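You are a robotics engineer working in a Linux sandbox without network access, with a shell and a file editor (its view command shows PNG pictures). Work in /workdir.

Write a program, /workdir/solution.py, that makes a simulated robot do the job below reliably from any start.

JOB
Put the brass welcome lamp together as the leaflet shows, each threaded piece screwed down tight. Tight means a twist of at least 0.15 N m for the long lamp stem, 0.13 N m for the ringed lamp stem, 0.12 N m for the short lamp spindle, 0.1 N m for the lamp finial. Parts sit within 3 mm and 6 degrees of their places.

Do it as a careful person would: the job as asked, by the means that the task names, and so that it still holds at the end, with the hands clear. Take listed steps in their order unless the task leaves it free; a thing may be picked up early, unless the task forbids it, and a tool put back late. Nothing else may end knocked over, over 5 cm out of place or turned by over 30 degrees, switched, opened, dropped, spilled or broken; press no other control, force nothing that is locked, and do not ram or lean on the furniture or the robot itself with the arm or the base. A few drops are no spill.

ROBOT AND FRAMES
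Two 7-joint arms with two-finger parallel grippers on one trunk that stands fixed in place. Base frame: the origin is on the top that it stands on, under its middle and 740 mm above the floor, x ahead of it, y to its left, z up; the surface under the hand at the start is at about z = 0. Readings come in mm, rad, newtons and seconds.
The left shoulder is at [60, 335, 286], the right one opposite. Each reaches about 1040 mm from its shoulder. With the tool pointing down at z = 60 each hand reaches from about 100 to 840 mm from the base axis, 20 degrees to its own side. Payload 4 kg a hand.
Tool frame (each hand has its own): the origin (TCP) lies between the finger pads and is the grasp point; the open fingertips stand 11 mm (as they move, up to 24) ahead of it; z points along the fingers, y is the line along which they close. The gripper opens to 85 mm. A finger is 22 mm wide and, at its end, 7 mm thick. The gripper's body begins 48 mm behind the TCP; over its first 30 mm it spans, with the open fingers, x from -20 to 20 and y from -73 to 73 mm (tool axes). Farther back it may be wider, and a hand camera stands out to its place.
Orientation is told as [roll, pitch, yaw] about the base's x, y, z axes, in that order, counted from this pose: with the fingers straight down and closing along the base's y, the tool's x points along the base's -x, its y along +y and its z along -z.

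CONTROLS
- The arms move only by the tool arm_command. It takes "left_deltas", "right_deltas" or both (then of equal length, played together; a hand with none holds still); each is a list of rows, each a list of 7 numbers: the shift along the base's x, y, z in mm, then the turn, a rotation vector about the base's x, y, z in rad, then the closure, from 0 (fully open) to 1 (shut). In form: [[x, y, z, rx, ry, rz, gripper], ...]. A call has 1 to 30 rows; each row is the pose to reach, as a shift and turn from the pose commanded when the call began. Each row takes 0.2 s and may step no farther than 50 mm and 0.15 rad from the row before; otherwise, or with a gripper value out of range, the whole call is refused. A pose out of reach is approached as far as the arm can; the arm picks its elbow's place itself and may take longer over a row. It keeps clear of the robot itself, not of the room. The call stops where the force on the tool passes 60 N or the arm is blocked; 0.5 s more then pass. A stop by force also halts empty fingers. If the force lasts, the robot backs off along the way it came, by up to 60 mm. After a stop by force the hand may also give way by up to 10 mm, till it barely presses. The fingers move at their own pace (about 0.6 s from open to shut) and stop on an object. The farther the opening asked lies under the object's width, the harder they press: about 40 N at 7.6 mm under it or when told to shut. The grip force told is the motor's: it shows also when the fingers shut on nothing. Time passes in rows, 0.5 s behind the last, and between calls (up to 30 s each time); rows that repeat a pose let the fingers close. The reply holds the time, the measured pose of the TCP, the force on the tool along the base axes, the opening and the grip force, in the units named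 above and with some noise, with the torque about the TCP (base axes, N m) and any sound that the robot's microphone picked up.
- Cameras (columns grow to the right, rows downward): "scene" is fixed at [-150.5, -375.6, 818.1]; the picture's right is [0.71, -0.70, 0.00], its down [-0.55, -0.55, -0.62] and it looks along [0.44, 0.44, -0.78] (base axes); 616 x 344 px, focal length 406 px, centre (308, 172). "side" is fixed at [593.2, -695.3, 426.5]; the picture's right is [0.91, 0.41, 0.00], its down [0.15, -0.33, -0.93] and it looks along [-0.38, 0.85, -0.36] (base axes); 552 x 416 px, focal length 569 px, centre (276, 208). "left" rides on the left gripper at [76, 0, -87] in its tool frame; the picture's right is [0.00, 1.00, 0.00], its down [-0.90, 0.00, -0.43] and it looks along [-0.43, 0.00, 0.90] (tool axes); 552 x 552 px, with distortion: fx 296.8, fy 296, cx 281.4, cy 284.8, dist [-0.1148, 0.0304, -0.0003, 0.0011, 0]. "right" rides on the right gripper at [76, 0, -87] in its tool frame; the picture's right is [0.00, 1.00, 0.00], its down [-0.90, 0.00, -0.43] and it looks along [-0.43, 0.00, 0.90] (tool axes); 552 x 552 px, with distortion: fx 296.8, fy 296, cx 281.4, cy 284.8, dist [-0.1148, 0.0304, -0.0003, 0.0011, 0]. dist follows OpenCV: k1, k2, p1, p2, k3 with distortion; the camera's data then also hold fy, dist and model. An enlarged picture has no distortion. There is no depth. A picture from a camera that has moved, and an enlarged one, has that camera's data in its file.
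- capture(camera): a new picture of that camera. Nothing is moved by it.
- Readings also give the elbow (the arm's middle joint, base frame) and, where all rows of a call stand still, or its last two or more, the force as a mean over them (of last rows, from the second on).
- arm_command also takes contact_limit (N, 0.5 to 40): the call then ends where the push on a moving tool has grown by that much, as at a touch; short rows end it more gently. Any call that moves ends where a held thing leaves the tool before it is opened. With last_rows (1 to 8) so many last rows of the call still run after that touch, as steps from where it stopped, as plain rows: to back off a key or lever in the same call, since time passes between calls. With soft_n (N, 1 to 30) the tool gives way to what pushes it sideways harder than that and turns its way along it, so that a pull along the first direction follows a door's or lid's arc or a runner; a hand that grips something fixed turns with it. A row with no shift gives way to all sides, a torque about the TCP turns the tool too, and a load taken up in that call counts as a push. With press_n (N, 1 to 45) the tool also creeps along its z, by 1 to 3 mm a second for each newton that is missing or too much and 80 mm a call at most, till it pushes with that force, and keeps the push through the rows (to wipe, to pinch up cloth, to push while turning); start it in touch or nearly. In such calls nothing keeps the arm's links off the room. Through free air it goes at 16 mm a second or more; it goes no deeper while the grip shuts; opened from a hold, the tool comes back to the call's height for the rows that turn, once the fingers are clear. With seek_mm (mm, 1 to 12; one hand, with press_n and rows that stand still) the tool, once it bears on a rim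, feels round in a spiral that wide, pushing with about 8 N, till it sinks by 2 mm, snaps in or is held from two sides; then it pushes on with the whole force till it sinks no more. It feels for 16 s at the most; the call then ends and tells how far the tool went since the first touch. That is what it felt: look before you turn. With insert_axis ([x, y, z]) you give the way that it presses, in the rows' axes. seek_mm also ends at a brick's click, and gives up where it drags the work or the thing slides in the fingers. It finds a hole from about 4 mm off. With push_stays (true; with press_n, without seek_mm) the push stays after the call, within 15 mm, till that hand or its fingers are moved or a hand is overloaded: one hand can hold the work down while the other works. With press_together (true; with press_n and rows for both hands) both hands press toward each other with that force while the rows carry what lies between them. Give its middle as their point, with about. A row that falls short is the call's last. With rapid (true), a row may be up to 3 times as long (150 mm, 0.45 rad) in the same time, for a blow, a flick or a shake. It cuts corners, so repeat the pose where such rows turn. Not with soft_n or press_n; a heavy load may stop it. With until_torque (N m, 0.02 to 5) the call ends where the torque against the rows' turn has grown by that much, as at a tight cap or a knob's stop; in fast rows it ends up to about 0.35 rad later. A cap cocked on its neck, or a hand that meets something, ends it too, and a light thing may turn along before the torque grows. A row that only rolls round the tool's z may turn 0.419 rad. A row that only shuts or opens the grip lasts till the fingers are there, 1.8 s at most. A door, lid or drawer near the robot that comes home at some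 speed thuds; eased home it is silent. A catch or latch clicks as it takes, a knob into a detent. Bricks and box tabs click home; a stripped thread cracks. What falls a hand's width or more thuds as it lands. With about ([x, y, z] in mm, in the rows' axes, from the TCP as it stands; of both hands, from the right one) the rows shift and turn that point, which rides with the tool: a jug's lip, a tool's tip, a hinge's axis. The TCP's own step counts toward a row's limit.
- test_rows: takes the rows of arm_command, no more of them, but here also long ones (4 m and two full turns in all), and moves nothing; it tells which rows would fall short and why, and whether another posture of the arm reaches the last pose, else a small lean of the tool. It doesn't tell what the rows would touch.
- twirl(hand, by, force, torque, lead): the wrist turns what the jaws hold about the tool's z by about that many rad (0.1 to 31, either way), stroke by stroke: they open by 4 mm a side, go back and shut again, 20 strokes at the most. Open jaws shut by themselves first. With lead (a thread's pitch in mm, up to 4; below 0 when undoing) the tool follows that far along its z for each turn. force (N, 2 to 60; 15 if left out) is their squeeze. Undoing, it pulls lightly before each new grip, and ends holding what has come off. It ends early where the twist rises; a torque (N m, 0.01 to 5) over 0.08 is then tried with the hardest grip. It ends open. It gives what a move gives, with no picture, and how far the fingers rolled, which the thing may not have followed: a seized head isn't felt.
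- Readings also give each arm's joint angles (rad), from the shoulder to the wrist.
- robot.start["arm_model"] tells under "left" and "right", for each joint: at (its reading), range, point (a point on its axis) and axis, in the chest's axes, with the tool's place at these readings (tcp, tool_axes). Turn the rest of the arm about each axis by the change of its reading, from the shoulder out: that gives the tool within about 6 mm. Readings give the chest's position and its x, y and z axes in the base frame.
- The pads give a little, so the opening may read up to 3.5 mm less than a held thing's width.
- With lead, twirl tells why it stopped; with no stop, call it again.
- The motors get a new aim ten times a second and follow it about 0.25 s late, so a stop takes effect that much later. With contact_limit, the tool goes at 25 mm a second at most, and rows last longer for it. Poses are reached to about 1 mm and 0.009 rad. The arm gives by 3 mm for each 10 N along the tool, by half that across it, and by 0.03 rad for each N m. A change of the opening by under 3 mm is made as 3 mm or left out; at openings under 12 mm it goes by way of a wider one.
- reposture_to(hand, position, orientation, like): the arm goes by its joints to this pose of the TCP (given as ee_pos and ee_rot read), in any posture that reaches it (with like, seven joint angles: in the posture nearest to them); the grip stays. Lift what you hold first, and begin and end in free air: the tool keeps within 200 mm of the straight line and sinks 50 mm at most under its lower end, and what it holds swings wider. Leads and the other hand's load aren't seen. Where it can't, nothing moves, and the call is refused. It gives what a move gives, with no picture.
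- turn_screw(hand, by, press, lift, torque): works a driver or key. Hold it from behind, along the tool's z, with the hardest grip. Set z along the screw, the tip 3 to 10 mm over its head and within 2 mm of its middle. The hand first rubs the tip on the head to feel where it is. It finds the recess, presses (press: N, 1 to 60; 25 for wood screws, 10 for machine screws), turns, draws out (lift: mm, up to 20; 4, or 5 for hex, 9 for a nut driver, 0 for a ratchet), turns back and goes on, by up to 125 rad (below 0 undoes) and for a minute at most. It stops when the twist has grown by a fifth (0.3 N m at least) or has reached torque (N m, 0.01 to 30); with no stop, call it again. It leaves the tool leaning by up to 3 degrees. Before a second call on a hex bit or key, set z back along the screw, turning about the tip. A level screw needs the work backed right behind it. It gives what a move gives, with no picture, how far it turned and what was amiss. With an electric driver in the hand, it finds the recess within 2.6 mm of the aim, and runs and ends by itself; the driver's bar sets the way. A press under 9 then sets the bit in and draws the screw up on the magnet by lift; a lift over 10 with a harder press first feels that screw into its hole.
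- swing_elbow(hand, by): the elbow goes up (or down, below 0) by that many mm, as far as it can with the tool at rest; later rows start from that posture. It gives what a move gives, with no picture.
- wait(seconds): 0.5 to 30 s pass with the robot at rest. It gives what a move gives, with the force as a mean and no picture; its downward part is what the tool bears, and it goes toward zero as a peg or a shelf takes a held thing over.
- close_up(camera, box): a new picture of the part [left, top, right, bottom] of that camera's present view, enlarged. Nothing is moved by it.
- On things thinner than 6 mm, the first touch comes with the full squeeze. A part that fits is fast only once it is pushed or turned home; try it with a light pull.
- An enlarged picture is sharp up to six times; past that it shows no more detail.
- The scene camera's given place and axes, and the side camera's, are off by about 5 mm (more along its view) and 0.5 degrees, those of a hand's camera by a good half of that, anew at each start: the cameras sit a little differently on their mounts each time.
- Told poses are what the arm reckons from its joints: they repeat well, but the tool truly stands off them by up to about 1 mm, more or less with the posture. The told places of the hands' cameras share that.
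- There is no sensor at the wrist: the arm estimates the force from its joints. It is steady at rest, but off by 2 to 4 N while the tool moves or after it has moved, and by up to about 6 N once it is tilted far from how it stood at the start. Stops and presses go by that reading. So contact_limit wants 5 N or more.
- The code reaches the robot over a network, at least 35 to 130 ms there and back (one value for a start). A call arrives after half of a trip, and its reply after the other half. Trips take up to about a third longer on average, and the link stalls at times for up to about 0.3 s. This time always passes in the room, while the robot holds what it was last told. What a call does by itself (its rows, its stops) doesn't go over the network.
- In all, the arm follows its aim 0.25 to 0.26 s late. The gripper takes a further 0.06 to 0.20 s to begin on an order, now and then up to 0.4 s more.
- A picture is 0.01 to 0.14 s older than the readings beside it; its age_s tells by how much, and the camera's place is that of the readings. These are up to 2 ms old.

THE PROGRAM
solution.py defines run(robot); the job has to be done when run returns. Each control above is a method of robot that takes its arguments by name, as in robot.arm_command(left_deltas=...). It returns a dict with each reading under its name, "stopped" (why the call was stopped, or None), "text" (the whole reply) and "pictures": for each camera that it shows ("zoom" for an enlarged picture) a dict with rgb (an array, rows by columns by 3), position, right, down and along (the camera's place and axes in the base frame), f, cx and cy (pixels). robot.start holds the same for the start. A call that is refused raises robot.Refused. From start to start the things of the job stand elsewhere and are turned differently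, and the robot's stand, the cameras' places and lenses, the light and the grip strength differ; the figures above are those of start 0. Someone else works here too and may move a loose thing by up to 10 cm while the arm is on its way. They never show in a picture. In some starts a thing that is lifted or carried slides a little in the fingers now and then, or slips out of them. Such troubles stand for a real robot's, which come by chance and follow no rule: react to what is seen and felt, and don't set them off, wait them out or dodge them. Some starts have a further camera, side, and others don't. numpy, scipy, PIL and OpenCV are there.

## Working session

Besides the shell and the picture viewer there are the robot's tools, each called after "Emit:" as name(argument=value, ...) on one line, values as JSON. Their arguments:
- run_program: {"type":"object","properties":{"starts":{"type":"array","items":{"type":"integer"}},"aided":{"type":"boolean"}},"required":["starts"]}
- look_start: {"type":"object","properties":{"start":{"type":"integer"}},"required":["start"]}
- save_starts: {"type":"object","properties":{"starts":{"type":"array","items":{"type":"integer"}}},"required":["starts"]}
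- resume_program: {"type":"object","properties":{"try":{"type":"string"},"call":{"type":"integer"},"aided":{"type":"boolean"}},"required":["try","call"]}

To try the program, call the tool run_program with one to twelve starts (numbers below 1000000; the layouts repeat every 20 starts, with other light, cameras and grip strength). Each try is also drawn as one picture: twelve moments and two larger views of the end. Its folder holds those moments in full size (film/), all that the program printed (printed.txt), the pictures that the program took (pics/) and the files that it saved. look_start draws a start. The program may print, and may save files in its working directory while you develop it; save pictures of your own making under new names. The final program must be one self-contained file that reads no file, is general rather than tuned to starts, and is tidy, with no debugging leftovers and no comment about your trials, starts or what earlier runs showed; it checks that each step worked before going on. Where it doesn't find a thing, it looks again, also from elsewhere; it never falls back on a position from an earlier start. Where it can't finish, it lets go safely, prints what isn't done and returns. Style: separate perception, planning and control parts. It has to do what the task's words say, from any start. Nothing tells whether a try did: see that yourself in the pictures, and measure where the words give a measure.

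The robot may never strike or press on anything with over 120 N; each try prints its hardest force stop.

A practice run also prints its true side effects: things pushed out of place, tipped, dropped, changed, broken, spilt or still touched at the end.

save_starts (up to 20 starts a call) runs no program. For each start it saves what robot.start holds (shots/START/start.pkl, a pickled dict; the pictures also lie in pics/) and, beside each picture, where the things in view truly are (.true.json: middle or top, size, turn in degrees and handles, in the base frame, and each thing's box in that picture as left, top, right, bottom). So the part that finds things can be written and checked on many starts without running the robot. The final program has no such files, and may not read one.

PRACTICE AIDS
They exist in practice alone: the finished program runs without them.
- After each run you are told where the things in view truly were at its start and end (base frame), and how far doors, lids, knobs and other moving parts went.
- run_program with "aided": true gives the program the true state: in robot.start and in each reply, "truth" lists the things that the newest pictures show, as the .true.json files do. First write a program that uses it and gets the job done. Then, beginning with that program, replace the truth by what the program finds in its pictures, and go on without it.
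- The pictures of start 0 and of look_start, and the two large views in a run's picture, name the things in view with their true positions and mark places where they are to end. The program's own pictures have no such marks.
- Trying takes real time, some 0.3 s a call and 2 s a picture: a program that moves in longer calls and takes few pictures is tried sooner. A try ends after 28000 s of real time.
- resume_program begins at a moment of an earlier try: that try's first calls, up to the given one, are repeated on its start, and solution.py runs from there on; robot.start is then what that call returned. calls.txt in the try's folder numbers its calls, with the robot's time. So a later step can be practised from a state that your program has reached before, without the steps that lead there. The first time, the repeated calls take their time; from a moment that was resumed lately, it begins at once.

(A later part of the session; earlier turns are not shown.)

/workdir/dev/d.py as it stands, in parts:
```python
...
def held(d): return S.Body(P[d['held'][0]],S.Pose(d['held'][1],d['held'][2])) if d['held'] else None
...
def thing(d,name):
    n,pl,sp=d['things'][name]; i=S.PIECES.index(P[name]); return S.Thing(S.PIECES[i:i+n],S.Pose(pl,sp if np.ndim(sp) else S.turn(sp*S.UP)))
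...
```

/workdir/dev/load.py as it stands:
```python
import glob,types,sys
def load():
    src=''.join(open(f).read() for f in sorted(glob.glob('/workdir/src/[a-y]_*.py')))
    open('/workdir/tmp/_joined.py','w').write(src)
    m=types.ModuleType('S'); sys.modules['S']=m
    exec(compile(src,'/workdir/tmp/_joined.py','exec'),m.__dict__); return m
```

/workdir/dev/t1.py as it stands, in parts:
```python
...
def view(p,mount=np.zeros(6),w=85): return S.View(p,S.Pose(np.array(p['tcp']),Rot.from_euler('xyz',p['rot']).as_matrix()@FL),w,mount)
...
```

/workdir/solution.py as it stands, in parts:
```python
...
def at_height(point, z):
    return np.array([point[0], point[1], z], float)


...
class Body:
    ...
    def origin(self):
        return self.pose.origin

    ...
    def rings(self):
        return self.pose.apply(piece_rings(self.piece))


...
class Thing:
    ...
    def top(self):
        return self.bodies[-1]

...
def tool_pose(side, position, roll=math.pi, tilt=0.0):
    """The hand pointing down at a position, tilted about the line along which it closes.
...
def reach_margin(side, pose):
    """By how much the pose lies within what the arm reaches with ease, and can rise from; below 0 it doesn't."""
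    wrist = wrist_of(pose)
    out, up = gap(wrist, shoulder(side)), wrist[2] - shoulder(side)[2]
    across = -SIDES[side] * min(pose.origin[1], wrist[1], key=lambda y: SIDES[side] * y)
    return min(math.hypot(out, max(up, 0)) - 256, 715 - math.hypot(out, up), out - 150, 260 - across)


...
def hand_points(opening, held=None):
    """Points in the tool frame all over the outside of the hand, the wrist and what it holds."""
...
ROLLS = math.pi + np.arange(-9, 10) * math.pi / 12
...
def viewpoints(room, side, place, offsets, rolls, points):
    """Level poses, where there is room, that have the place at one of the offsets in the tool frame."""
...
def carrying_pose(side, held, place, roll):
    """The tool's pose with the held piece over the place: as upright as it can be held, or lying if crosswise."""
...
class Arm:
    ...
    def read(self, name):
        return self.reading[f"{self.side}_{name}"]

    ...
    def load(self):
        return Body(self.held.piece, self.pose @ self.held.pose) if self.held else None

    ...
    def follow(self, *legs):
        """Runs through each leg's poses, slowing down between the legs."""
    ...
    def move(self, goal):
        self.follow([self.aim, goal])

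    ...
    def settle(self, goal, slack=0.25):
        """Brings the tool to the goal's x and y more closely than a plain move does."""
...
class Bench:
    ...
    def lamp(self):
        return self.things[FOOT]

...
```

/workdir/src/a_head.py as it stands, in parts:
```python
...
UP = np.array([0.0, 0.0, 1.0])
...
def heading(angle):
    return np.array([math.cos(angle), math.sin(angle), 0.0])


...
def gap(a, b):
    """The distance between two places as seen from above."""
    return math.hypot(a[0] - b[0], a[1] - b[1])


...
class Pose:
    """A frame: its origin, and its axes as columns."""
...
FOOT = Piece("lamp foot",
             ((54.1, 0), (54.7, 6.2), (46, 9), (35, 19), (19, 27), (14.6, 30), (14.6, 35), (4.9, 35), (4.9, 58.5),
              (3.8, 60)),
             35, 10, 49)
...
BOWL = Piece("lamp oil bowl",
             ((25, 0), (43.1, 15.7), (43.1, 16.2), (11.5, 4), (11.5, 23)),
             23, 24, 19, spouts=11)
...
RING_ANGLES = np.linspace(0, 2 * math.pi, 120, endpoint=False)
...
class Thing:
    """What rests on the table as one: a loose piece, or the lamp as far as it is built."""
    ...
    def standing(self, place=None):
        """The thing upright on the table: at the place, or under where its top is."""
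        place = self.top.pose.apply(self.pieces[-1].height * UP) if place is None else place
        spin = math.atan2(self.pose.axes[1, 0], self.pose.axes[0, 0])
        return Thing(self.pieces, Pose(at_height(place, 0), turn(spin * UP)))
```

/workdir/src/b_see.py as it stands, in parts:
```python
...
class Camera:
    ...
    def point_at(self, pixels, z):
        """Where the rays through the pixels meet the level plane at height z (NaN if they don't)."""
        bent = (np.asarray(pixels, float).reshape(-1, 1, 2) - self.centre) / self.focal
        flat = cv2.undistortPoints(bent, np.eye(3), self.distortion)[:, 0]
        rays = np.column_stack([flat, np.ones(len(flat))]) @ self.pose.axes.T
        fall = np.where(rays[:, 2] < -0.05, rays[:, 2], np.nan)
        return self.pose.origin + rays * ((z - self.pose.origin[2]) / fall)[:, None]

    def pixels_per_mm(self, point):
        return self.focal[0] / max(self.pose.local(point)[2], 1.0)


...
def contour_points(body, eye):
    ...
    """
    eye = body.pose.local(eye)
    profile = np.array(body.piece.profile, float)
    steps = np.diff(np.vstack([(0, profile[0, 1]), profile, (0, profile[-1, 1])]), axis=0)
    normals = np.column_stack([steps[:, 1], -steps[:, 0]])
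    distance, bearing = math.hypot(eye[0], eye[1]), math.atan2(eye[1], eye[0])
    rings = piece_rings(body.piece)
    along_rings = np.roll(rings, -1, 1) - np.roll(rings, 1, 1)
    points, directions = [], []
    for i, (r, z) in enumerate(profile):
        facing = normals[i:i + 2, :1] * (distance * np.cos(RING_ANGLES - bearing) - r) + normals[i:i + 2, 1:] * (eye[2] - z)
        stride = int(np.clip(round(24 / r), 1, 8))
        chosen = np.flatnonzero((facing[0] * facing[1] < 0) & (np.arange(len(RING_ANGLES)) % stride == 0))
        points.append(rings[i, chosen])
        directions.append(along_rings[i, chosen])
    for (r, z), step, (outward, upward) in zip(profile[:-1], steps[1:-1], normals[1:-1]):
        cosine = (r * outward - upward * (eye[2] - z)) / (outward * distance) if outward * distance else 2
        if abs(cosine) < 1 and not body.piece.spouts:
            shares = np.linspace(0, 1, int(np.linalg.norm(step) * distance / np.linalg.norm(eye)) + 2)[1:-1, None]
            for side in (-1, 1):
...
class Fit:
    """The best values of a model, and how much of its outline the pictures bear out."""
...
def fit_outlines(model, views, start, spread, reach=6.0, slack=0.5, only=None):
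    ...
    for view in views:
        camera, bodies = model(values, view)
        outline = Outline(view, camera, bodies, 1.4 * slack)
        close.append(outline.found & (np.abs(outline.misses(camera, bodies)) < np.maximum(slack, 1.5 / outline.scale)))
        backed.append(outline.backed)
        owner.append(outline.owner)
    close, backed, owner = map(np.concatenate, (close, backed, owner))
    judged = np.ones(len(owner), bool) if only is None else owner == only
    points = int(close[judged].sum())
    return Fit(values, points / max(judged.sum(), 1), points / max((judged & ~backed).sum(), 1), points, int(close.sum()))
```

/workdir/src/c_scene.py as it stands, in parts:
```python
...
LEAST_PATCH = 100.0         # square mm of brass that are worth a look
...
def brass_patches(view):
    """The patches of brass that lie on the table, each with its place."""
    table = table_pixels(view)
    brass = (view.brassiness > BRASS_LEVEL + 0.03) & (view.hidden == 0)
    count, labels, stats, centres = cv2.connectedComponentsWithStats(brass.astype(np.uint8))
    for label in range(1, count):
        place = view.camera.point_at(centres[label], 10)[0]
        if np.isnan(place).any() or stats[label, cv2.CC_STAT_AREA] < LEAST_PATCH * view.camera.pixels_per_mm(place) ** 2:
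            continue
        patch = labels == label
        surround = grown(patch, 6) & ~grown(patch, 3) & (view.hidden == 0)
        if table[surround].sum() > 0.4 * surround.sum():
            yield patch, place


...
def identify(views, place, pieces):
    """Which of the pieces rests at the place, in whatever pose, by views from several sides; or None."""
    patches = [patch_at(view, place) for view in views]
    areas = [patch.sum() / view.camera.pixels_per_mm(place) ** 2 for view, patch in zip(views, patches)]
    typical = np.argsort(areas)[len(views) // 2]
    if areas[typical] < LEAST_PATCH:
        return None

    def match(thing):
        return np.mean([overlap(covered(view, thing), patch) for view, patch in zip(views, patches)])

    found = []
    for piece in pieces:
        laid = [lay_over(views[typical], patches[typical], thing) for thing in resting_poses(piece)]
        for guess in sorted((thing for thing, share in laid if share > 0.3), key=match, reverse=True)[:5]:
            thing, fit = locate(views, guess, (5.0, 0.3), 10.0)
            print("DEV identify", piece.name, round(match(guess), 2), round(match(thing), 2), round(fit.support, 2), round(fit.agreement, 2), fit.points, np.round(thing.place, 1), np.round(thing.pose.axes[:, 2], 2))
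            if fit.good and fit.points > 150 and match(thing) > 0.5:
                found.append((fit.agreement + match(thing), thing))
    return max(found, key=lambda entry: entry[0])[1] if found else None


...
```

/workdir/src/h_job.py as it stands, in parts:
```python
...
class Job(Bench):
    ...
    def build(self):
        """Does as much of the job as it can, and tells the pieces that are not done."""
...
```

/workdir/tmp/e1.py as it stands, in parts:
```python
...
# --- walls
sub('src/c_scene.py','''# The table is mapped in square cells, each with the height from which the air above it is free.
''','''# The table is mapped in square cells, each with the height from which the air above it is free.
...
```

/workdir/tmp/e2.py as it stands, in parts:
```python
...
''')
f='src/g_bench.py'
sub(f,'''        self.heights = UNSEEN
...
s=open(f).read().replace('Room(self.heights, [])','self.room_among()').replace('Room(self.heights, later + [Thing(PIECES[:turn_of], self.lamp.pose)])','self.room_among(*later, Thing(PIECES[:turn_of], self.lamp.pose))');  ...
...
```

```bash
cd /workdir && cat src/h_job.py; cat dev/build.py dev/hooks.py dev/drops.py
```

```text
# --------------------------------------------------------------------------------------------------
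# Control: the job
# --------------------------------------------------------------------------------------------------

ATTEMPTS = 10               # for each step
SEAT_SLACK = (2.0, 0.07)    # how far a piece may stand above its seat, and lean
TWIST_MARGINS = (0.15, 0.11, 0.08)      # N m over what counts as tight; the lesser ones where the fingers slip
STROKE = 3.1                # of the wrist in screwing; a longer one would swing the elbow out
STROKES = 20                # more than any thread takes
GRASP_ROOMS = (8.0, 0.0, -4.0)          # for the hand round a piece, from ample to the least


class Job(Bench):
    """The handling of the pieces, and the steps that put the lamp together."""

    def __init__(self, robot):
        super().__init__(robot)
        self.refusal = robot.Refused
        self.finished = [FOOT]

    # ---- loose pieces

    def check_hold(self, arm):
        """Measures anew how the piece sits in the hand. Tells whether it is seen there."""
        held, fit = find_hold(arm.look_closely([arm.load], 10.0, past_load=False), arm.held)
        if fit.good:
            arm.held = held
        return fit.good

    def pick_up(self, piece, grasps):
        """Takes a piece with the first of the grasps that the arm can get to. Tells whether there is one."""
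        if not grasps:
            return False
        arm = self.ready_arm(grasps[0].side)
        arm.set_opening(FULL_OPENING)
        body = self.things[piece].top
        for grasp in grasps[:8]:
            if self.travel(arm, [grasp.viewpoint(body)]) is not None and arm.can_follow([arm.aim, grasp.pose(body)]):
                break
        else:
            return False
        self.spot(arm, piece)
        body = self.things[piece].top
        arm.set_opening(grasp.opening)
        arm.move(grasp.viewpoint(body))
        try:
            if arm.feel_to(grasp.pose(body), 8.0):
                raise self.lose(piece, "or something near it is in the fingers' way")
            self.spot(arm, piece, 3.0)
            arm.settle(grasp.pose(self.things[piece].top), 0.45)
            if not arm.grip(self.things[piece].top):
                raise self.lose(piece, "was not gripped")
        except Trouble:
            arm.set_opening(grasp.opening)
            arm.move(grasp.viewpoint(body))
            raise
        del self.things[piece]
        arm.move(arm.aim.shifted(25 * UP))
        return True

    def put_down(self, arm, places):
        """Sets the held piece on the table, at the first of the places that the arm can get to."""
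        piece = arm.held.piece
        index = self.travel(arm, (carrying_pose(arm.side, arm.held, place + 50 * UP, roll) for place, roll in places))
        if index is None:
            raise Trouble(f"there is nowhere to put the {piece.name}")
        place, roll = places[index]
        if self.check_hold(arm):
            arm.move(carrying_pose(arm.side, arm.held, place + 15 * UP, roll))
        arm.lower_load(-15.0, 2.0, 8.0)
        thing = Thing((piece,), arm.load.pose)
        self.found(thing if crosswise(arm.held) else thing.standing(thing.place))
        arm.let_go()

    def free_hand(self):
        """Leaves the working hand open and empty."""
        arm = self.active
        if arm and arm.held:
            self.search()
            room, piece, near = self.room(), arm.held.piece, arm.load.origin
            if crosswise(arm.held):
                places = lying_places(room, arm.side, arm.held, near)
            else:
                places = [place for suits in (self.handy_places(piece, 15.0), lambda _: True)
                          for place in standing_places(room, arm.side, piece, tilt_of(arm.held), near, suits)]
            self.put_down(arm, places)
        elif arm and arm.closure:
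            arm.set_opening(arm.opening + FINGER_PLAY)

    # ---- bringing the pieces within reach

    def builders(self):
        """The sides whose hands can put the lamp together where it stands, the handier one first."""
        bare = self.room_among()
        ease = {side: building_room(bare, side, self.lamp.place) for side in SIDES}
        return sorted((side for side in SIDES if ease[side] >= 0), reverse=True,
                      key=lambda side: (self.arms[side].calibrated, self.arms[side] is self.active, ease[side]))

    def handy_places(self, piece, least):
        """A test of whether a hand has that much room for the piece at a place, when its turn has come."""
        if piece is FOOT:
            bare = self.room_among()
            return lambda place: max(building_room(bare, side, place) for side in SIDES) >= least
        turn_of = PIECES.index(piece)
        later = [thing for thing in self.known if PIECES.index(thing.pieces[0]) > turn_of]
        room, sides = self.room_among(*later, Thing(PIECES[:turn_of], self.lamp.pose)), self.builders()
        return lambda place: (gap(place, self.lamp.place) > DISH.radius + piece.radius + least and any(
            ranked_grasps(room, side, Body(piece, Pose(place)), least=least) for side in sides))

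    def relocate(self, piece, suits):
        """Stands a piece at the nearest free place that suits. Tells whether a hand could."""
        room, thing = self.room(piece), self.things[piece]
        sides = sorted(SIDES, key=lambda side: not self.arms[side].calibrated)
        tilts = sorted(TILTS, key=lambda tilt: abs(tilt - 0.7 * thing.pose.lean))
        for least, tilt, side, lying in product(GRASP_ROOMS, tilts, sides, thing.readings()):
            grasps = ranked_grasps(room, side, lying.top, [tilt], least)
            places = grasps and standing_places(room, side, piece, tilt, thing.place, suits)
            if places:
                self.things[piece] = lying
                if self.pick_up(piece, grasps):
                    self.put_down(self.active, places)
                    return True
        return False

    def lay_aside(self, piece):
        """Lays a fallen piece where there is room to stand it up. Tells whether a hand could."""
        room, body = self.room(piece), self.things[piece].top
        for least, side in product(GRASP_ROOMS, SIDES):
            if self.pick_up(piece, ranked_grasps(room, side, body, (CROSSWISE, -CROSSWISE), least)):
                self.free_hand()
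                return True
        return False

    def make_room(self):
        """Stands up the pieces that have fallen, and moves those that are out of reach or too near the lamp."""
        if not self.builders() and len(self.lamp.pieces) == 1:
            self.relocate(FOOT, self.handy_places(FOOT, 15.0))
        if not self.builders():
            raise Trouble("neither hand can work where the lamp stands")
        for piece in PIECES[len(self.lamp.pieces):]:
            thing = self.things.get(piece)
            if piece in self.missing or (thing.upright and self.handy_places(piece, 6.0)(thing.place)):
                continue
            handy = self.handy_places(piece, 15.0)
            if not self.relocate(piece, handy) and not thing.upright and self.lay_aside(piece):
                self.relocate(piece, handy)

    def fetch(self, piece):
        """Takes the piece up with a hand that can put it on the lamp."""
        thing = self.things[piece]
        if not thing.upright:
            raise self.lose(piece, "cannot be stood up")
        for side in self.builders():
            if self.pick_up(piece, ranked_grasps(self.room(piece), side, thing.top)):
                return self.active
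        handy = self.handy_places(piece, 15.0)
        self.relocate(piece, lambda place: gap(place, thing.place) > 60 and handy(place))
        raise Trouble(f"the {piece.name} was out of reach")

    # ---- work on the lamp

    def stack(self, body):
        """Notes that the piece is on the lamp. Only the bowl's spouts tell a turn about its axis."""
        axes = body.pose.axes if body.piece is BOWL else self.lamp.pose.axes
        self.things[FOOT] = Thing(self.lamp.pieces + (body.piece,), Pose(self.lamp.place, axes)).standing(self.lamp.place)
        self.things.pop(body.piece, None)
        self.missing.discard(body.piece)

    def unstack(self):
        self.things[FOOT] = Thing(self.lamp.pieces[:-1], self.lamp.pose)

    def take_aim(self, arm, attempt):
        """Stops beside the lamp's stud to measure where it stands and how the piece sits in the hand."""
        height = self.lamp.height + 30 + arm.held.origin[2]
        rolls = sorted(ROLLS, key=lambda roll: abs(roll - math.pi - 0.8 * attempt * (-1) ** attempt))
        near = math.copysign(1, tool_pose(arm.side, self.lamp.place, rolls[0]).axes[:, 1] @ (self.lamp.place - arm.aim.origin))
        offsets = [(45, 95 * near, height), (45, -95 * near, height), (76, 0, height), (35, 0, height)]
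        room, points = self.room(), hand_points(arm.opening, arm.held)
        stations = (pose for some in (rolls[:5], rolls[5:]) for pose in viewpoints(room, arm.side, self.lamp.place, offsets, some, points))
        if self.travel(arm, stations) is None:
            raise Trouble("the lamp is out of reach")
        self.spot(arm, FOOT)
        if not self.check_hold(arm) or arm.held.pose.lean > 0.04 or arm.held.waist[2] > PAD_MIDDLE + 9:
            raise Trouble(f"the {arm.held.piece.name} has shifted in the hand")

    def put_on(self, arm):
        """Lowers the held piece onto the lamp's stud, as far as it goes without turning."""
        piece, tip = arm.held.piece, self.lamp.height
        seat = seat_height(piece)
        highest = tip - 1.5 if piece.lead else seat + 1.5
        for attempt in range(3):
            self.take_aim(arm, attempt)
            roll = roll_and_lean(arm.side, Pose(self.lamp.place, arm.aim.axes))[0]
            above, near, close = (carrying_pose(arm.side, arm.held, at_height(self.lamp.place, z), roll)
                                  for z in (arm.load.origin[2], tip + 10, tip + 2.5))
            arm.follow([arm.aim, above], [above, near])
            arm.settle(close)
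            borne = arm.lower_load(seat - 6, highest, 10.0)
            print("DEV depth", piece.name, np.round(arm.load.origin - at_height(self.lamp.place, seat), 2), arm.read("contact_force"), borne)
            if borne and seat - 2 < arm.load.origin[2] < highest:
                return self.stack(arm.load)
            arm.move(arm.aim.shifted((tip + 30 - arm.load.origin[2]) * UP))
        raise Trouble(f"the {piece.name} does not go onto the stud")

    def stroke(self, arm, angle, margin):
        """Turns the lamp's top piece by one stroke. Tells how far the fingers rolled and why they stopped.

        An open hand is first centred on the piece and wound back, such that the elbow swings inward.
        """
        piece = self.lamp.pieces[-1]
        if arm.held:
            angle /= 2
        else:
            roll = math.pi + 0.75 * SIDES[arm.side] + angle / 2
            wound = tool_pose(arm.side, at_height(self.lamp.place, arm.aim.origin[2]), roll)
            arm.follow(sweep(arm.side, arm.aim, wound, arm.roll))
        rolled, stopped = arm.twirl(angle, piece.lead, piece.twist + margin)
        print("DEV twirl", rolled, stopped or None, np.round(arm.pose.origin - self.lamp.top.origin, 1), np.round(roll_and_lean(arm.side, arm.pose)[1], 3), round(arm.roll, 2), arm.joints[[2, 4]], arm.opening)
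        return rolled, stopped

    def tighten(self, arm):
        """Screws the top piece down. Tells whether it then bears the torque anew without turning on."""
        margins, stopped = TWIST_MARGINS, ""
        for _ in range(STROKES):
            seemed_tight = bool(stopped)
            rolled, stopped = self.stroke(arm, STROKE, margins[0])
            if "torque asked" in stopped and rolled < 0.1:
                return True
            if "slip" in stopped or (stopped and seemed_tight):
                margins = margins[1:] or margins
            elif stopped and "twist" not in stopped:
                break
        return False

    def inspect(self, arm):
        """Looks at the lamp from the side. Tells how far its top piece stands above its seat, and leans."""
        piece, height = self.lamp.pieces[-1], max(self.lamp.height + 42, 105)
        arm.rise(height)
        arm.set_opening(FULL_OPENING)
        stations = list(viewpoints(self.room(), arm.side, self.lamp.place, [(-95, 0, height), (-60, 0, height)],
                                   sorted(ROLLS, key=lambda roll: abs(roll - arm.roll)), hand_points(FULL_OPENING)))
        views = []
        while len(views) < 3 and self.travel(arm, stations) is not None:
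            views.append(arm.look_closely(self.lamp.bodies))
            lamp, rise, lean, fit = find_seating(views[-1], self.lamp)
            print("DEV seat", np.round([*(lamp.place - self.lamp.place)[:2], rise, lean], 3), round(fit.support, 2), round(fit.agreement, 2), fit.points)
            if fit.good:
                self.found(lamp)
                return rise, lean
            stations = [pose for pose in stations if np.linalg.norm(turn_between(pose, arm.aim)) > 0.9]
        if not views or min(brass_share(view, Thing(self.lamp.pieces[:-1], self.lamp.pose)) for view in views) < 0.85:
            raise self.lose(FOOT, "is not where it was")
        self.unstack()
        self.things[piece] = Thing((piece,), self.lamp.pose)
        raise self.lose(piece, "is not on the lamp")

    def seated(self, arm):
        rise, lean = self.inspect(arm)
        return rise <= SEAT_SLACK[0] and lean <= SEAT_SLACK[1]

    def reach_for_top(self):
        """Brings an open hand round the lamp's top piece. Tells the arm and the piece's body."""
        if not self.builders():
            raise Trouble("neither hand can work where the lamp stands")
        arm = self.ready_arm(self.builders()[0])
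        rise, _ = self.inspect(arm)
        top = Body(self.lamp.top.piece, self.lamp.top.pose.shifted(rise * UP))
        grasp = Grasp(arm.side, tool_pose(arm.side, top.origin).axes, top.piece.grip_width + FINGER_PLAY)
        arm.set_opening(grasp.opening)
        if self.travel(arm, [grasp.viewpoint(top)]) is None or arm.feel_to(grasp.pose(top), 8.0):
            raise Trouble(f"the {top.piece.name} cannot be reached on the lamp")
        return arm, top

    def take_off(self):
        """Takes the top piece off the lamp again."""
        arm, top = self.reach_for_top()
        in_hand = arm.pose.inverse() @ top.pose
        for _ in range(STROKES if top.piece.lead else 0):
            if self.stroke(arm, -STROKE, 0.4)[1]:
                break
        if not arm.grip(Body(top.piece, arm.pose @ in_hand)):
            raise Trouble(f"the {top.piece.name} was not gripped")
        self.unstack()
        if arm.feel_to(arm.aim.shifted(45 * UP), 8.0):
            self.stack(arm.load)
            arm.let_go()
            raise Trouble(f"the {top.piece.name} does not come off the lamp")

    # ---- the course of the job

    def add(self, piece):
        """One step of the leaflet, from whatever state an earlier attempt has left."""
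        self.free_hand()
        self.search()
        for key in self.missing & {FOOT, piece}:
            raise Trouble(f"the {key.name} is not found")
        if piece in self.lamp.pieces:
            arm, _ = self.reach_for_top()
        else:
            self.make_room()
            arm = self.fetch(piece)
            self.put_on(arm)
        tight = not piece.lead or self.tighten(arm)
        arm.release(piece)
        if not tight:
            raise Trouble(f"the {piece.name} is not tight yet")
        if not self.seated(arm) and not self.seated(arm):
            self.take_off()
            raise Trouble(f"the {piece.name} did not come to sit on its seat")
        self.finished.append(piece)

    def note_fall(self, body):
        """A piece has fallen from where the body is. It may be on the stud, or have hit the things near it."""
        self.things[body.piece] = Thing((body.piece,), body.pose).standing()
        self.missing |= {key for key, thing in self.things.items() if gap(thing.place, body.origin) < 150}
        if PIECES.index(body.piece) == len(self.lamp.pieces) and gap(body.origin, self.lamp.place) < 12:
            self.stack(body)

    def withdraw(self):
        self.free_hand()
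        self.park()

    def persist(self, step, *arguments):
        """Tries a step until it works. Tells whether it did."""
        for _ in range(ATTEMPTS):
            try:
                step(*arguments)
                return True
            except (Trouble, self.refusal) as trouble:
                print(f"Setback: {trouble}")
                if isinstance(trouble, Drop):
                    self.note_fall(trouble.load)
        return False

    def build(self):
        """Does as much of the job as it can, and tells the pieces that are not done."""
        if self.persist(self.get_ready) and self.persist(self.search, True):
            for piece in PIECES[1:]:
                if not self.persist(self.add, piece):
                    break
        self.persist(self.withdraw)
        return [piece for piece in PIECES if piece not in self.finished]


def run(robot):
    undone = Job(robot).build()
    print("Not done: " + ", ".join(piece.name for piece in undone) if undone else "The lamp is put together.")
import glob,sys
src=''.join(open(f).read() for f in sorted(glob.glob('/workdir/src/[a-y]_*.py')))
for f in sys.argv[1:]: src+='\n\n'+open(f).read()
open('/workdir/solution.py','w').write(src); compile(src,'solution.py','exec'); print(src.count('\n'),'lines')
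# ---- development hooks (not part of the final program)
import pickle, traceback
np.set_printoptions(suppress=True, linewidth=250)
DEV = {"views": [], "tag": "", "truth": {}, "clock": 0}
_vinit = View.__init__
def _vkeep(self, picture, tool, opening, mount, held=None):
    _vinit(self, picture, tool, opening, mount, held)
    p = {k: v for k, v in picture.items() if k != "rgb"}
    p["png"] = cv2.imencode(".png", picture["rgb"][:, :, ::-1])[1].tobytes()
    job = DEV.get("job")
    DEV["views"].append(dict(picture=p, tool=(tool.origin, tool.axes), opening=opening, mount=(mount.origin, mount.axes), tag=DEV["tag"],
        side=job.active.side if job and job.active else None,
        held=(job.active.held.piece.name, job.active.held.origin, job.active.held.pose.axes) if job and job.active and job.active.held else None,
        things={k.name: (len(t.pieces), t.place, t.pose.axes) for k, t in job.things.items()} if job else None,
        missing=[k.name for k in job.missing] if job else None))
View.__init__ = _vkeep
class _Robot:
    def __init__(s, r): s.r = r; s.start = r.start; s.Refused = r.Refused
    def __getattr__(s, n):
        def call(**kw):
            if "before" in DEV: kw = DEV["before"](s.r, n, kw) or kw
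            try: rep = getattr(s.r, n)(**kw)
            except s.r.Refused as e:
                print(f"   [{DEV['clock']:.0f}] {n} REFUSED {e}"); raise
            for side, sg in SIDES.items():
                if f"{side}_elbow" in rep: DEV[side] = max(DEV.get(side, 0), round(sg * rep[f"{side}_elbow"][1]))
            DEV["clock"] = rep.get("clock", DEV["clock"])
            for t in rep.get("truth") or []: DEV["truth"][t["name"]] = t
            ex = [l for l in rep["text"].split("\n") if any(w in l for w in ("heard", "leant", "out of reach", "fall short", "left the", "slid")) or (l.startswith("stopped") and "twist" not in l and "contact_limit" not in kw)]
            if ex: print(f"   [{DEV['clock']:.0f}] {n}: {' | '.join(ex)[:200]}")
            return rep
        return call
def _r(x, n=1): return np.round(np.array(x, float), n).tolist()
def _wrap(name, after=None):
    f = getattr(Job, name)
    def g(self, *a, **k):
        old = DEV["tag"]; DEV["tag"] = old + "/" + name
        try: out = f(self, *a, **k)
        finally: DEV["tag"] = old
        text = after(self, out, *a, **k) if after else ""
        if text and not (name == "spot" and "calibrate" in old): print(f"[{DEV['clock']:.0f} v{len(DEV['views'])}] {name} {text}")
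        return out
    setattr(Job, name, g)
def _err(key, thing):
    t = DEV["truth"].get(key.name)
    return _r(thing.place[:2] - t["centre"][:2]) if t else ""
_wrap("look_around", lambda s, o, arm: f"strays {[_r(p[:2], 0) for p in o[1]]}" if o[1] and len(s.missing) < 3 else "")
_wrap("calibrate", lambda s, o, side: f"{side} {_r(s.arms[side].mount.origin - (76, 0, -87), 2)}")
_wrap("spot", lambda s, o, arm, key, *a: f"{key.name} {_r(s.things[key].place[:2], 2)} {_err(key, s.things[key])} {DEV['fit']}")
_wrap("pick_up", lambda s, o, piece, g: o and f"{s.active.side} {piece.name} roll {s.active.roll:.2f} tilt {round(tilt_of(s.active.held), 1) + 0} held {_r(s.active.held.origin, 2)} w {s.active.opening} F {s.active.read('grasp_force')}")
_wrap("put_down", lambda s, o, *a: "done")
_wrap("study", lambda s, o, place: f"{_r(place, 0)} -> missing {[k.name for k in s.missing]}")
for _n in ("put_on", "take_aim", "tighten", "inspect", "check_hold", "search", "reach_for_top"): _wrap(_n)
_wrap("swing", lambda s, o, arm, goal, room: f"{o} {arm.side} lean {goal.lean:.2f} q {_r(arm.joints, 2)}")
_wrap("take_off", lambda s, o: "done")
_wrap("add", lambda s, o, piece: f"{piece.name} DONE")
_loc = locate
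def locate(*a, **k):
    t, f = _loc(*a, **k); DEV["fit"] = f"z {f.values[2]:.2f} sup {f.support:.2f}/{f.agreement:.2f}"; return t, f
_jinit = Job.__init__
def _jkeep(self, robot): _jinit(self, robot); DEV["job"] = self
Job.__init__ = _jkeep
_run = run
def run(robot):
    try: _run(_Robot(robot))
    except Exception: traceback.print_exc(file=__import__("sys").stdout)
    finally:
        job = DEV.get("job")
        pickle.dump(dict(views=DEV["views"], heights=job.heights), open("dev.pkl", "wb"))
        print("." + " " * 2600 + ".\nEND", DEV["clock"], [p.name for p in job.finished][-1], "elbows", DEV.get("left"), DEV.get("right"))
# ---- development: opens the fingers at a random moment of each piece's first carry
import random
_cmd, _grip = Arm._command, Arm.grip
DEV["dropped"] = set()
def _fgrip(self, body):
    ok = _grip(self, body)
    DEV["fuse"] = None
    if ok and "fetch" in DEV["tag"] and "relocate" not in DEV["tag"] and body.piece not in DEV["dropped"]:
        DEV["dropped"].add(body.piece)
        DEV["fuse"] = random.Random(int(body.origin[0] * 1000)).randint(6, 38)
    return ok
def _fcommand(self, poses, **options):
    if self.held and self.closure == 1 and DEV.get("fuse") is not None and not options:
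        n = DEV["fuse"]
        if n < len(poses):
            DEV["fuse"] = None
            rows = self._rows((poses + [poses[-1]] * 3)[:min(n + 3, 30)])
            for r in rows[n:]: r[6] = 1 - (self.held.piece.grip_width + 8) / 85
            key = f"{self.side}_deltas"
            self._note(self.robot.arm_command(**{key: rows}))
            self._note(self.robot.arm_command(**{key: [[0, 0, 0, 0, 0, 0, 1]] * 3}))
            load, self.held = self.load, None
            print("FORCED DROP", load.piece.name, _r(load.origin, 0), "lamp gap", round(gap(load.origin, DEV["job"].lamp.place)))
            DEV["fell"] = load.piece
            raise Drop(load)
        DEV["fuse"] -= len(poses)
    return _cmd(self, poses, **options)
Arm._command, Arm.grip = _fcommand, _fgrip
def _told(s, o, *a):
    piece = DEV.pop("fell", None)
    if piece:
        t = DEV["truth"].get(piece.name, {})
        mine = s.things.get(piece)
        return f"FELL {piece.name} truth {t.get('centre')} {t.get('size')} mine " + ("MISSING" if piece in s.missing else "ON LAMP" if mine is None else f"{_r(mine.top.pose.apply(piece.height / 2 * UP))} axis {_r(mine.pose.axes[:, 2], 2)}")
_wrap("search", _told)
for _n in ("fetch", "relocate"): _wrap(_n)
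ATTEMPTS = 6
```

```bash
cd /workdir && grep -v "^DEV twirl" runs/023_start20/printed.txt | grep -n "" | sed -n '/FORCED DROP lamp oil bowl/,$p' | cut -c1-170 | head -60; cat dev/d.py | head -60
```

```text
68:FORCED DROP lamp oil bowl [290.0, 30.0, 212.0] lamp gap 0
69:Setback: the lamp oil bowl has slipped out of the hand
70:[637 v79] look_around strays [[299.0, 34.0], [185.0, 33.0]]
71:[662 v85] study [299.0, 34.0, 10.0] -> missing ['lamp foot']
72:[688 v91] study [185.0, 33.0, 10.0] -> missing ['lamp foot']
73:[690 v93] look_around strays [[271.0, 41.0]]
74:[710 v95] swing True left lean 0.00 q [0.63, 0.12, -0.34, 2.17, 0.05, 0.87, -0.05]
75:[719 v99] study [271.0, 41.0, 10.0] -> missing ['lamp foot']
76:[722 v102] look_around strays [[262.0, 30.0]]
77:[725 v105] look_around strays [[261.0, 34.0]]
78:[737 v106] look_around strays [[301.0, 36.0], [185.0, 26.0]]
79:[743 v106] swing True right lean 0.00 q [1.19, 0.14, -0.06, 1.67, 0.01, 1.34, -1.25]
80:[743 v108] look_around strays [[268.0, 27.0]]
81:[745 v111] look_around strays [[263.0, 27.0]]
82:[748 v114] look_around strays [[262.0, 22.0]]
83:[760 v115] look_around strays [[269.0, 21.0]]
84:[765 v115] swing True left lean 0.00 q [0.0, -0.17, 0.0, 1.87, 0.0, 1.44, 0.0]
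85:[765 v117] look_around strays [[184.0, 40.0]]
86:[765 v117] search FELL lamp oil bowl truth None None mine ON LAMP
87:DEV seat [-0.386 -1.589 37.588  0.006] 0.06 0.07 4
88:DEV seat [-0.64  -1.061 32.     0.   ] 0.0 0.0 0
89:[788 v119] swing True left lean 0.00 q [0.72, 0.35, -0.0, 1.63, 0.0, 1.16, -0.85]
90:DEV seat [ 0.186 -0.281 32.503  0.001] 0.04 0.04 3
91:Setback: the lamp oil bowl is not on the lamp
92:[793 v123] look_around strays [[182.0, 35.0]]
93:DEV identify lamp oil bowl 0.78 0.99 0.98 0.98 686 [181.4  33.3  -7.7] [-0.  0.  1.]
94:DEV identify lamp oil bowl 0.77 0.99 0.98 0.98 686 [181.4  33.3  -7.7] [-0.  0.  1.]
95:DEV identify lamp oil bowl 0.77 0.99 0.98 0.98 686 [181.4  33.3  -7.7] [-0.  0.  1.]
96:DEV identify lamp oil bowl 0.76 0.99 0.98 0.98 686 [181.4  33.3  -7.7] [-0.  0.  1.]
97:DEV identify lamp oil bowl 0.76 0.99 0.98 0.98 686 [181.4  33.3  -7.7] [-0.  0.  1.]
98:[816 v129] study [182.0, 35.0, 10.0] -> missing []
99:[833 v130] spot lamp oil bowl [181.63, 33.24]  z -0.05 sup 0.90/0.92
100:Setback: the lamp oil bowl or something near it is in the fingers' way
101:[847 v132] look_around strays [[184.0, 35.0]]
102:[875 v137] swing True left lean 0.00 q [1.21, 0.31, 0.01, 2.16, 0.0, 0.67, -1.83]
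103:DEV identify lamp oil bowl 0.78 0.98 0.98 0.98 686 [181.6  33.1  -7.4] [0. 0. 1.]
104:DEV identify lamp oil bowl 0.77 0.98 0.99 0.99 687 [181.6  33.1  -7.4] [0. 0. 1.]
105:DEV identify lamp oil bowl 0.77 0.98 0.99 0.99 687 [181.6  33.1  -7.4] [0. 0. 1.]
106:DEV identify lamp oil bowl 0.77 0.98 0.99 0.99 687 [181.6  33.1  -7.4] [0. 0. 1.]
107:DEV identify lamp oil bowl 0.76 0.98 0.98 0.98 686 [181.6  33.1  -7.4] [0. 0. 1.]
108:[875 v138] study [184.0, 35.0, 10.0] -> missing []
109:[891 v139] spot lamp oil bowl [181.45, 33.05]  z -0.34 sup 0.90/0.92
110:Setback: the lamp oil bowl or something near it is in the fingers' way
111:[905 v141] look_around strays [[185.0, 35.0]]
112:DEV identify lamp oil bowl 0.78 0.99 0.99 0.99 687 [181.7  33.2  -7.5] [-0.  0.  1.]
113:DEV identify lamp oil bowl 0.77 0.99 0.98 0.98 686 [181.7  33.2  -7.5] [-0.  0.  1.]
114:DEV identify lamp oil bowl 0.77 0.99 0.98 0.98 686 [181.7  33.2  -7.5] [-0.  0.  1.]
115:DEV identify lamp oil bowl 0.77 0.99 0.99 0.99 687 [181.7  33.2  -7.5] [-0.  0.  1.]
116:DEV identify lamp oil bowl 0.77 0.99 0.99 0.99 687 [181.7  33.2  -7.5] [-0.  0.  1.]
117:[929 v147] study [185.0, 35.0, 10.0] -> missing []
118:[945 v148] spot lamp oil bowl [181.54, 33.37]  z -0.33 sup 0.88/0.90
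119:Setback: the lamp oil bowl or something near it is in the fingers' way
120:[960 v150] look_around strays [[185.0, 35.0]]
121:[988 v155] swing True left lean 0.00 q [1.21, 0.31, 0.0, 2.16, 0.01, 0.67, -1.83]
122:DEV identify lamp oil bowl 0.78 0.98 0.97 0.97 677 [181.6  33.3  -7.5] [-0.    0.01  1.  ]
123:DEV identify lamp oil bowl 0.77 0.98 0.97 0.97 677 [181.6  33.3  -7.5] [-0.    0.01  1.  ]
124:DEV identify lamp oil bowl 0.77 0.98 0.97 0.97 677 [181.6  33.3  -7.5] [-0.    0.01  1.  ]
125:DEV identify lamp oil bowl 0.77 0.98 0.97 0.97 677 [181.6  33.3  -7.5] [-0.    0.01  1.  ]
126:DEV identify lamp oil bowl 0.76 0.98 0.97 0.97 677 [181.6  33.3  -7.5] [-0.    0.01  1.  ]
127:[988 v156] study [185.0, 35.0, 10.0] -> missing []
import sys; sys.path.insert(0,'dev')
from load import load; S=load()
import pickle,numpy as np,cv2,time
np.set_printoptions(suppress=True,linewidth=200)
P={p.name:p for p in S.PIECES}
def dl(run): return pickle.load(open(f'runs/{run}/dev.pkl','rb'))
def held(d): return S.Body(P[d['held'][0]],S.Pose(d['held'][1],d['held'][2])) if d['held'] else None
a_=np.arcsin(.4298); RIG=S.Pose(np.array([76,0,-87.]),np.array([[0,1,0],[-np.cos(a_),0,-np.sin(a_)],[-np.sin(a_),0,np.cos(a_)]]).T)
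def mnt(m): return S.Pose(*m) if isinstance(m,tuple) else m if isinstance(m,S.Pose) else RIG@S.nudge(m)
def vec(m):
    p=RIG.inverse()@mnt(m); return np.array([*p.origin,*cv2.Rodrigues(p.axes)[0].ravel()])
def mk(d,mount=None,hide=False):
    p=dict(d['picture']); p['rgb']=cv2.imdecode(np.frombuffer(p['png'],np.uint8),1)[:,:,::-1]
    tool=S.Pose(*d['tool']); h=held(d) if hide else None
    v=S.View(p,tool,d['opening'],mnt(d['mount'] if mount is None else mount),S.Body(h.piece,tool@h.pose) if h else None); v.raw=p['rgb']; return v
def thing(d,name):
    n,pl,sp=d['things'][name]; i=S.PIECES.index(P[name]); return S.Thing(S.PIECES[i:i+n],S.Pose(pl,sp if np.ndim(sp) else S.turn(sp*S.UP)))
def overlay(v,cam,bodies,gain=1.4,dots=True):
    im=np.clip(v.raw[:,:,::-1]*gain,0,255).astype(np.uint8); im[v.hidden>0]//=2
    if not dots: return im
    o=S.Outline(v,cam,bodies,0.8); px=np.vstack([cam.project(b.pose.apply(q)) for b,q in zip(bodies,o.points)]); m=o.misses(cam,bodies)
    for q,f,e in zip(px,o.found,m): cv2.circle(im,tuple(np.round(q*16).astype(int)),24,(0,255,0) if f and abs(e)<.3 else (0,255,255) if f else (0,0,255),-1,cv2.LINE_AA,4)
    return im
def sheet(ims,cols,size=400,out='tmp/m1.png'):
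    ims=[cv2.resize(i,(size,size),interpolation=cv2.INTER_AREA) for i in ims]
    while len(ims)%cols: ims.append(ims[0]*0)
    cv2.imwrite(out,np.vstack([np.hstack(ims[i:i+cols]) for i in range(0,len(ims),cols)]))
import types
def offjob(run,i=-1):
    D=dl(run); d=D['views'][i]; j=S.Job.__new__(S.Job)
    j.arms={s:types.SimpleNamespace(calibrated=True,held=None,side=s) for s in S.SIDES}; j.active=None; j.heights=D['heights']; j.parking={s:S.parking_poses(s)[-1] for s in S.SIDES}; j.parking={s:S.outermost_parking(j.room_among(),s) for s in S.SIDES}
    j.things={P[n]:thing(d,n) for n in d['things']}; j.missing={P[n] for n in d['missing']}
    return j,D
def mapim(j,size=3):
    h=np.clip(j.heights/280*255,0,255).astype(np.uint8); im=cv2.cvtColor(cv2.resize(h,None,fx=size,fy=size,interpolation=0),cv2.COLOR_GRAY2BGR)
    for t in j.things.values():
        for b in t.bodies:
            for r in b.rings(): cv2.polylines(im,[np.round(((r[:,:2]-S.MAP_CORNER)/S.CELL*size)[:,::-1]).astype(np.int32)],True,(0,200,255),1)
    return im[::-1,::-1]
```

```bash
cd /workdir && ls runs | awk -F_ '{print $1}' | sort | uniq -c | tail -8; grep -h "^DEV hold" runs/02[0-2]_*/printed.txt | python3 -c "
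import sys,re,numpy as np
v=[]
for l in sys.stdin:
    a=re.findall(r'\[([^\]]*)\]',l); s=np.array(a[0].split(),float); v.append(np.linalg.norm(s[:3]))
v=np.array(v); print(len(v), np.sort(v)[-25:].round(1))"; cat dev/stats.py | head -40
```

```text
     10 016
     10 017
      6 018
      6 019
     12 020
      1 021
     12 022
     10 023
233 [ 0.8  0.9  0.9  0.9  1.   1.   1.1  1.1  1.1  1.5  1.6  2.   2.7  3.1
  3.6  3.6  4.5  5.   5.3  6.2  7.1 12.4 24.4 26.3 26.6]
import sys,glob,re,numpy as np,collections
np.set_printoptions(suppress=True,linewidth=200,precision=2)
N=lambda s:[float(x) for x in re.findall(r'-?\d+\.?\d*(?:e-?\d+)?',s)]
st=collections.defaultdict(lambda:collections.defaultdict(list))
for f in sorted(glob.glob(f'runs/{sys.argv[1]}_*/printed.txt')):
    piece=None; tw=0; ev=[]
    for l in open(f):
        m=re.search(r'pick_up (\w+) (.*) roll (\S+) tilt (\S+) .* w (\S+) F (\S+)',l)
        if m:
            piece=m[2]; tw=0; st[piece]['w'].append(float(m[5]))
            if float(m[4]): ev.append(f'tilt {piece} {m[4]}')
        elif l.startswith('DEV hold'):
            v=N(l); st[piece]['hold'].append(v[:3]+[v[6]])
            if abs(v[2])>1.5 or v[6]<v[13]-.08: ev.append(f'slide {piece} {v[:7]} {v[7:]}' if v[6]<v[13]-.08 else f'slide {piece} {v[2]:.1f}')
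        elif l.startswith('DEV depth'): st[piece]['depth'].append(N(l)[:3])
        elif l.startswith('DEV twirl'): tw+=N(l)[0]
        elif l.startswith('DEV seat'):
            v=N(l); st[piece]['seat'].append([v[2],v[3]*100,v[5]])
            if tw: st[piece]['tw'].append(tw)
        elif 'put_down' in l: ev.append(f'moved {piece}')
        elif not re.match(r'\[\d+ v|DEV|\.|The lamp is put|solution.py|\s+return|---|END|\s+\[\d+\] test_rows',l) : ev.append(l.strip()[:150])
    print(f.split('/')[1],'|'.join(ev)[:int(sys.argv[2]) if len(sys.argv)>2 else 700])
for p,d in st.items():
    print(p)
    for k,v in d.items(): v=np.array(v); print('   ',k,len(v),'min',v.min(0).round(2),'med',np.median(v,0).round(2),'max',v.max(0).round(2))
```

```bash
cd /workdir && cp -r src src_bak_1030 && cat dev/sub.py && python3 - <<'E'
import sys; sys.path.insert(0,'dev')
def sub(f,a,b):
    s=open(f).read(); assert s.count(a)==1,(f,a,s.count(a)); open(f,'w').write(s.replace(a,b))
h='src/h_job.py'
sub(h,'''            above, near, close = (carrying_pose(arm.side, arm.held, at_height(self.lamp.place, z), roll)
                                  for z in (arm.load.origin[2], tip + 10, tip + 2.5))
            arm.follow([arm.aim, above], [above, near])
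            arm.settle(close)
''','''            arm.move(carrying_pose(arm.side, arm.held, at_height(self.lamp.place, tip + 14), roll))
            arm.settle(carrying_pose(arm.side, arm.held, at_height(self.lamp.place, tip + 2.5), roll))
''')
sub(h,'''        height = self.lamp.height + 30 + arm.held.origin[2]
        rolls = sorted(ROLLS, key=lambda roll: abs(roll - math.pi - 0.8 * attempt * (-1) ** attempt))
        near = math.copysign(1, tool_pose(arm.side, self.lamp.place, rolls[0]).axes[:, 1] @ (self.lamp.place - arm.aim.origin))
        offsets = [(45, 95 * near, height), (45, -95 * near, height), (76, 0, height), (35, 0, height)]
        room, points = self.room(), hand_points(arm.opening, arm.held)
        stations = (pose for some in (rolls[:5], rolls[5:]) for pose in viewpoints(room, arm.side, self.lamp.place, offsets, some, points))
''','''        place, height = self.lamp.place, self.lamp.height + 30 + arm.held.origin[2]
        rolls = sorted(ROLLS, key=lambda roll: abs(roll - math.pi - 0.8 * attempt * (-1) ** attempt))
        aside = math.copysign(95, tool_pose(arm.side, place, rolls[0]).axes[:, 1] @ (place - arm.aim.origin))
        offsets = [(45, aside, height), (45, -aside, height), (76, 0, height), (35, 0, height)]
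        room, points = self.room(), hand_points(arm.opening, arm.held)
        stations = (pose for some in (rolls[:5], rolls[5:])
                    for pose in viewpoints(room, arm.side, place, offsets, some, points))
''')
sub(h,'''        self.refusal = robot.Refused
''','')
sub(h,'''        """Tries a step until it works. Tells whether it did."""''','''        """Tries a step until it works, each time from the state that is left. Tells whether it did."""''')
sub(h,'''            except (Trouble, self.refusal) as trouble:
                print(f"Setback: {trouble}")
''','''            except Exception as trouble:        # a refused call, too, must leave the way open to let go safely
                print(f"Setback: {trouble}")
''')
c='src/c_scene.py'
sub(c,'''            if fit.good and fit.points > 150 and match(thing) > 0.5:''','''            if fit.good and fit.points > 150 and match(thing) > 0.5 and abs(thing.top.rings()[..., 2].min()) < 4:''')
open('dev/build.py','w').write('''import glob,sys,re
src=''.join(open(f).read() for f in sorted(glob.glob('/workdir/src/[a-y]_*.py')))
if len(sys.argv)==1: src=re.sub(r'(?m)^ *print\\("DEV .*\\n','',src); assert 'DEV' not in src
for f in sys.argv[1:]: src+='\\n\\n'+open(f).read()
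open('/workdir/solution.py','w').write(src); compile(src,'solution.py','exec'); print(src.count('\\n'),'lines')
''')
E
python3 dev/build.py && awk 'length>120{print FILENAME":"FNR": "length}' solution.py
```

```text
def sub(f,a,b):
    s=open(f).read(); assert s.count(a)==1,(f,a,s.count(a)); open(f,'w').write(s.replace(a,b))
def between(f,a,b,new):
    s=open(f).read(); i=s.index(a); j=s.index(b,i+1) if b else len(s); open(f,'w').write(s[:i]+new+s[j:])
1805 lines
solution.py:135: 121
solution.py:355: 124
solution.py:470: 122
solution.py:515: 121
solution.py:590: 121
solution.py:1362: 122
solution.py:1627: 122
```

```bash
cd /workdir && for n in 135 355 470 515 590 1362 1627; do sed -n "${n}p" solution.py; done
```

```text
                ((11.9, 0), (11.8, 15.9), (7, 21), (7, 24), (9.8, 26.7), (10.1, 29), (2.45, 29), (2.5, 47.8), (1.6, 49)),
        facing = normals[i:i + 2, :1] * (distance * np.cos(RING_ANGLES - bearing) - r) + normals[i:i + 2, 1:] * (eye[2] - z)
    return Fit(values, points / max(judged.sum(), 1), points / max((judged & ~backed).sum(), 1), points, int(close.sum()))
        if np.isnan(place).any() or stats[label, cv2.CC_STAT_AREA] < LEAST_PATCH * view.camera.pixels_per_mm(place) ** 2:
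    tips = [np.zeros(3)] + [tilt * heading(angle) for tilt in (0.4, 1.0, math.pi / 2, 2.1) for angle in RING_ANGLES[::6]]
            comfort = min(reach_margin(side, tool_pose(side, thing.place + 115 * UP)), gap(thing.place, (0, 0)) - 130, 90)
        self.things[FOOT] = Thing(self.lamp.pieces + (body.piece,), Pose(self.lamp.place, axes)).standing(self.lamp.place)
```

```bash
cd /workdir && python3 - <<'E'
import sys; sys.path.insert(0,'dev')
from sub import sub
sub('src/c_scene.py','and abs(thing.top.rings()[..., 2].min()) < 4:','and thing.top.rings()[..., 2].min() > -4:')
sub('src/a_head.py','''((11.9, 0), (11.8, 15.9), (7, 21), (7, 24), (9.8, 26.7), (10.1, 29), (2.45, 29), (2.5, 47.8), (1.6, 49)),''','''((11.9, 0), (11.8, 15.9), (7, 21), (7, 24), (9.8, 26.7), (10.1, 29), (2.45, 29), (2.5, 47.8),
                 (1.6, 49)),''')
sub('src/b_see.py','''    points, directions = [], []
    for i, (r, z) in enumerate(profile):
        facing = normals[i:i + 2, :1] * (distance * np.cos(RING_ANGLES - bearing) - r) + normals[i:i + 2, 1:] * (eye[2] - z)
''','''    eye_out = distance * np.cos(RING_ANGLES - bearing)
    points, directions = [], []
    for i, (r, z) in enumerate(profile):
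        facing = normals[i:i + 2, :1] * (eye_out - r) + normals[i:i + 2, 1:] * (eye[2] - z)
''')
sub('src/b_see.py','''    points = int(close[judged].sum())
    return Fit(values, points / max(judged.sum(), 1), points / max((judged & ~backed).sum(), 1), points, int(close.sum()))''','''    points, visible, against_table = int(close[judged].sum()), judged.sum(), (judged & ~backed).sum()
    return Fit(values, points / max(visible, 1), points / max(against_table, 1), points, int(close.sum()))''')
sub('src/c_scene.py','''        place = view.camera.point_at(centres[label], 10)[0]
        if np.isnan(place).any() or stats[label, cv2.CC_STAT_AREA] < LEAST_PATCH * view.camera.pixels_per_mm(place) ** 2:''','''        place, area = view.camera.point_at(centres[label], 10)[0], stats[label, cv2.CC_STAT_AREA]
        if np.isnan(place).any() or area < LEAST_PATCH * view.camera.pixels_per_mm(place) ** 2:''')
sub('src/c_scene.py','''    tips = [np.zeros(3)] + [tilt * heading(angle) for tilt in (0.4, 1.0, math.pi / 2, 2.1) for angle in RING_ANGLES[::6]]
    for axes in map(turn, tips):''','''    tips = [tilt * heading(angle) for tilt in (0.4, 1.0, math.pi / 2, 2.1) for angle in RING_ANGLES[::6]]
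    for axes in map(turn, [np.zeros(3)] + tips):''')
sub('src/g_bench.py','''            comfort = min(reach_margin(side, tool_pose(side, thing.place + 115 * UP)), gap(thing.place, (0, 0)) - 130, 90)
''','''            reach = reach_margin(side, tool_pose(side, thing.place + 115 * UP))
            comfort = min(reach, gap(thing.place, (0, 0)) - 130, 90)
''')
sub('src/h_job.py','''        axes = body.pose.axes if body.piece is BOWL else self.lamp.pose.axes
        self.things[FOOT] = Thing(self.lamp.pieces + (body.piece,), Pose(self.lamp.place, axes)).standing(self.lamp.place)
''','''        pose = Pose(self.lamp.place, body.pose.axes if body.piece is BOWL else self.lamp.pose.axes)
        self.things[FOOT] = Thing(self.lamp.pieces + (body.piece,), pose).standing(pose.origin)
''')
sub('dev/hooks.py','''        try: out = f(self, *a, **k)
''','''        try: out = f(self, *a, **k)
        except Exception as e:
            if name in ("add", "search") and not isinstance(e, Trouble): print("BUG", traceback.format_exc()[-900:])
            raise
''')
E
python3 dev/build.py && awk 'length>120{print FILENAME":"FNR": "length}' solution.py; cp solution.py clean_1030.py
```

```text
1808 lines
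```

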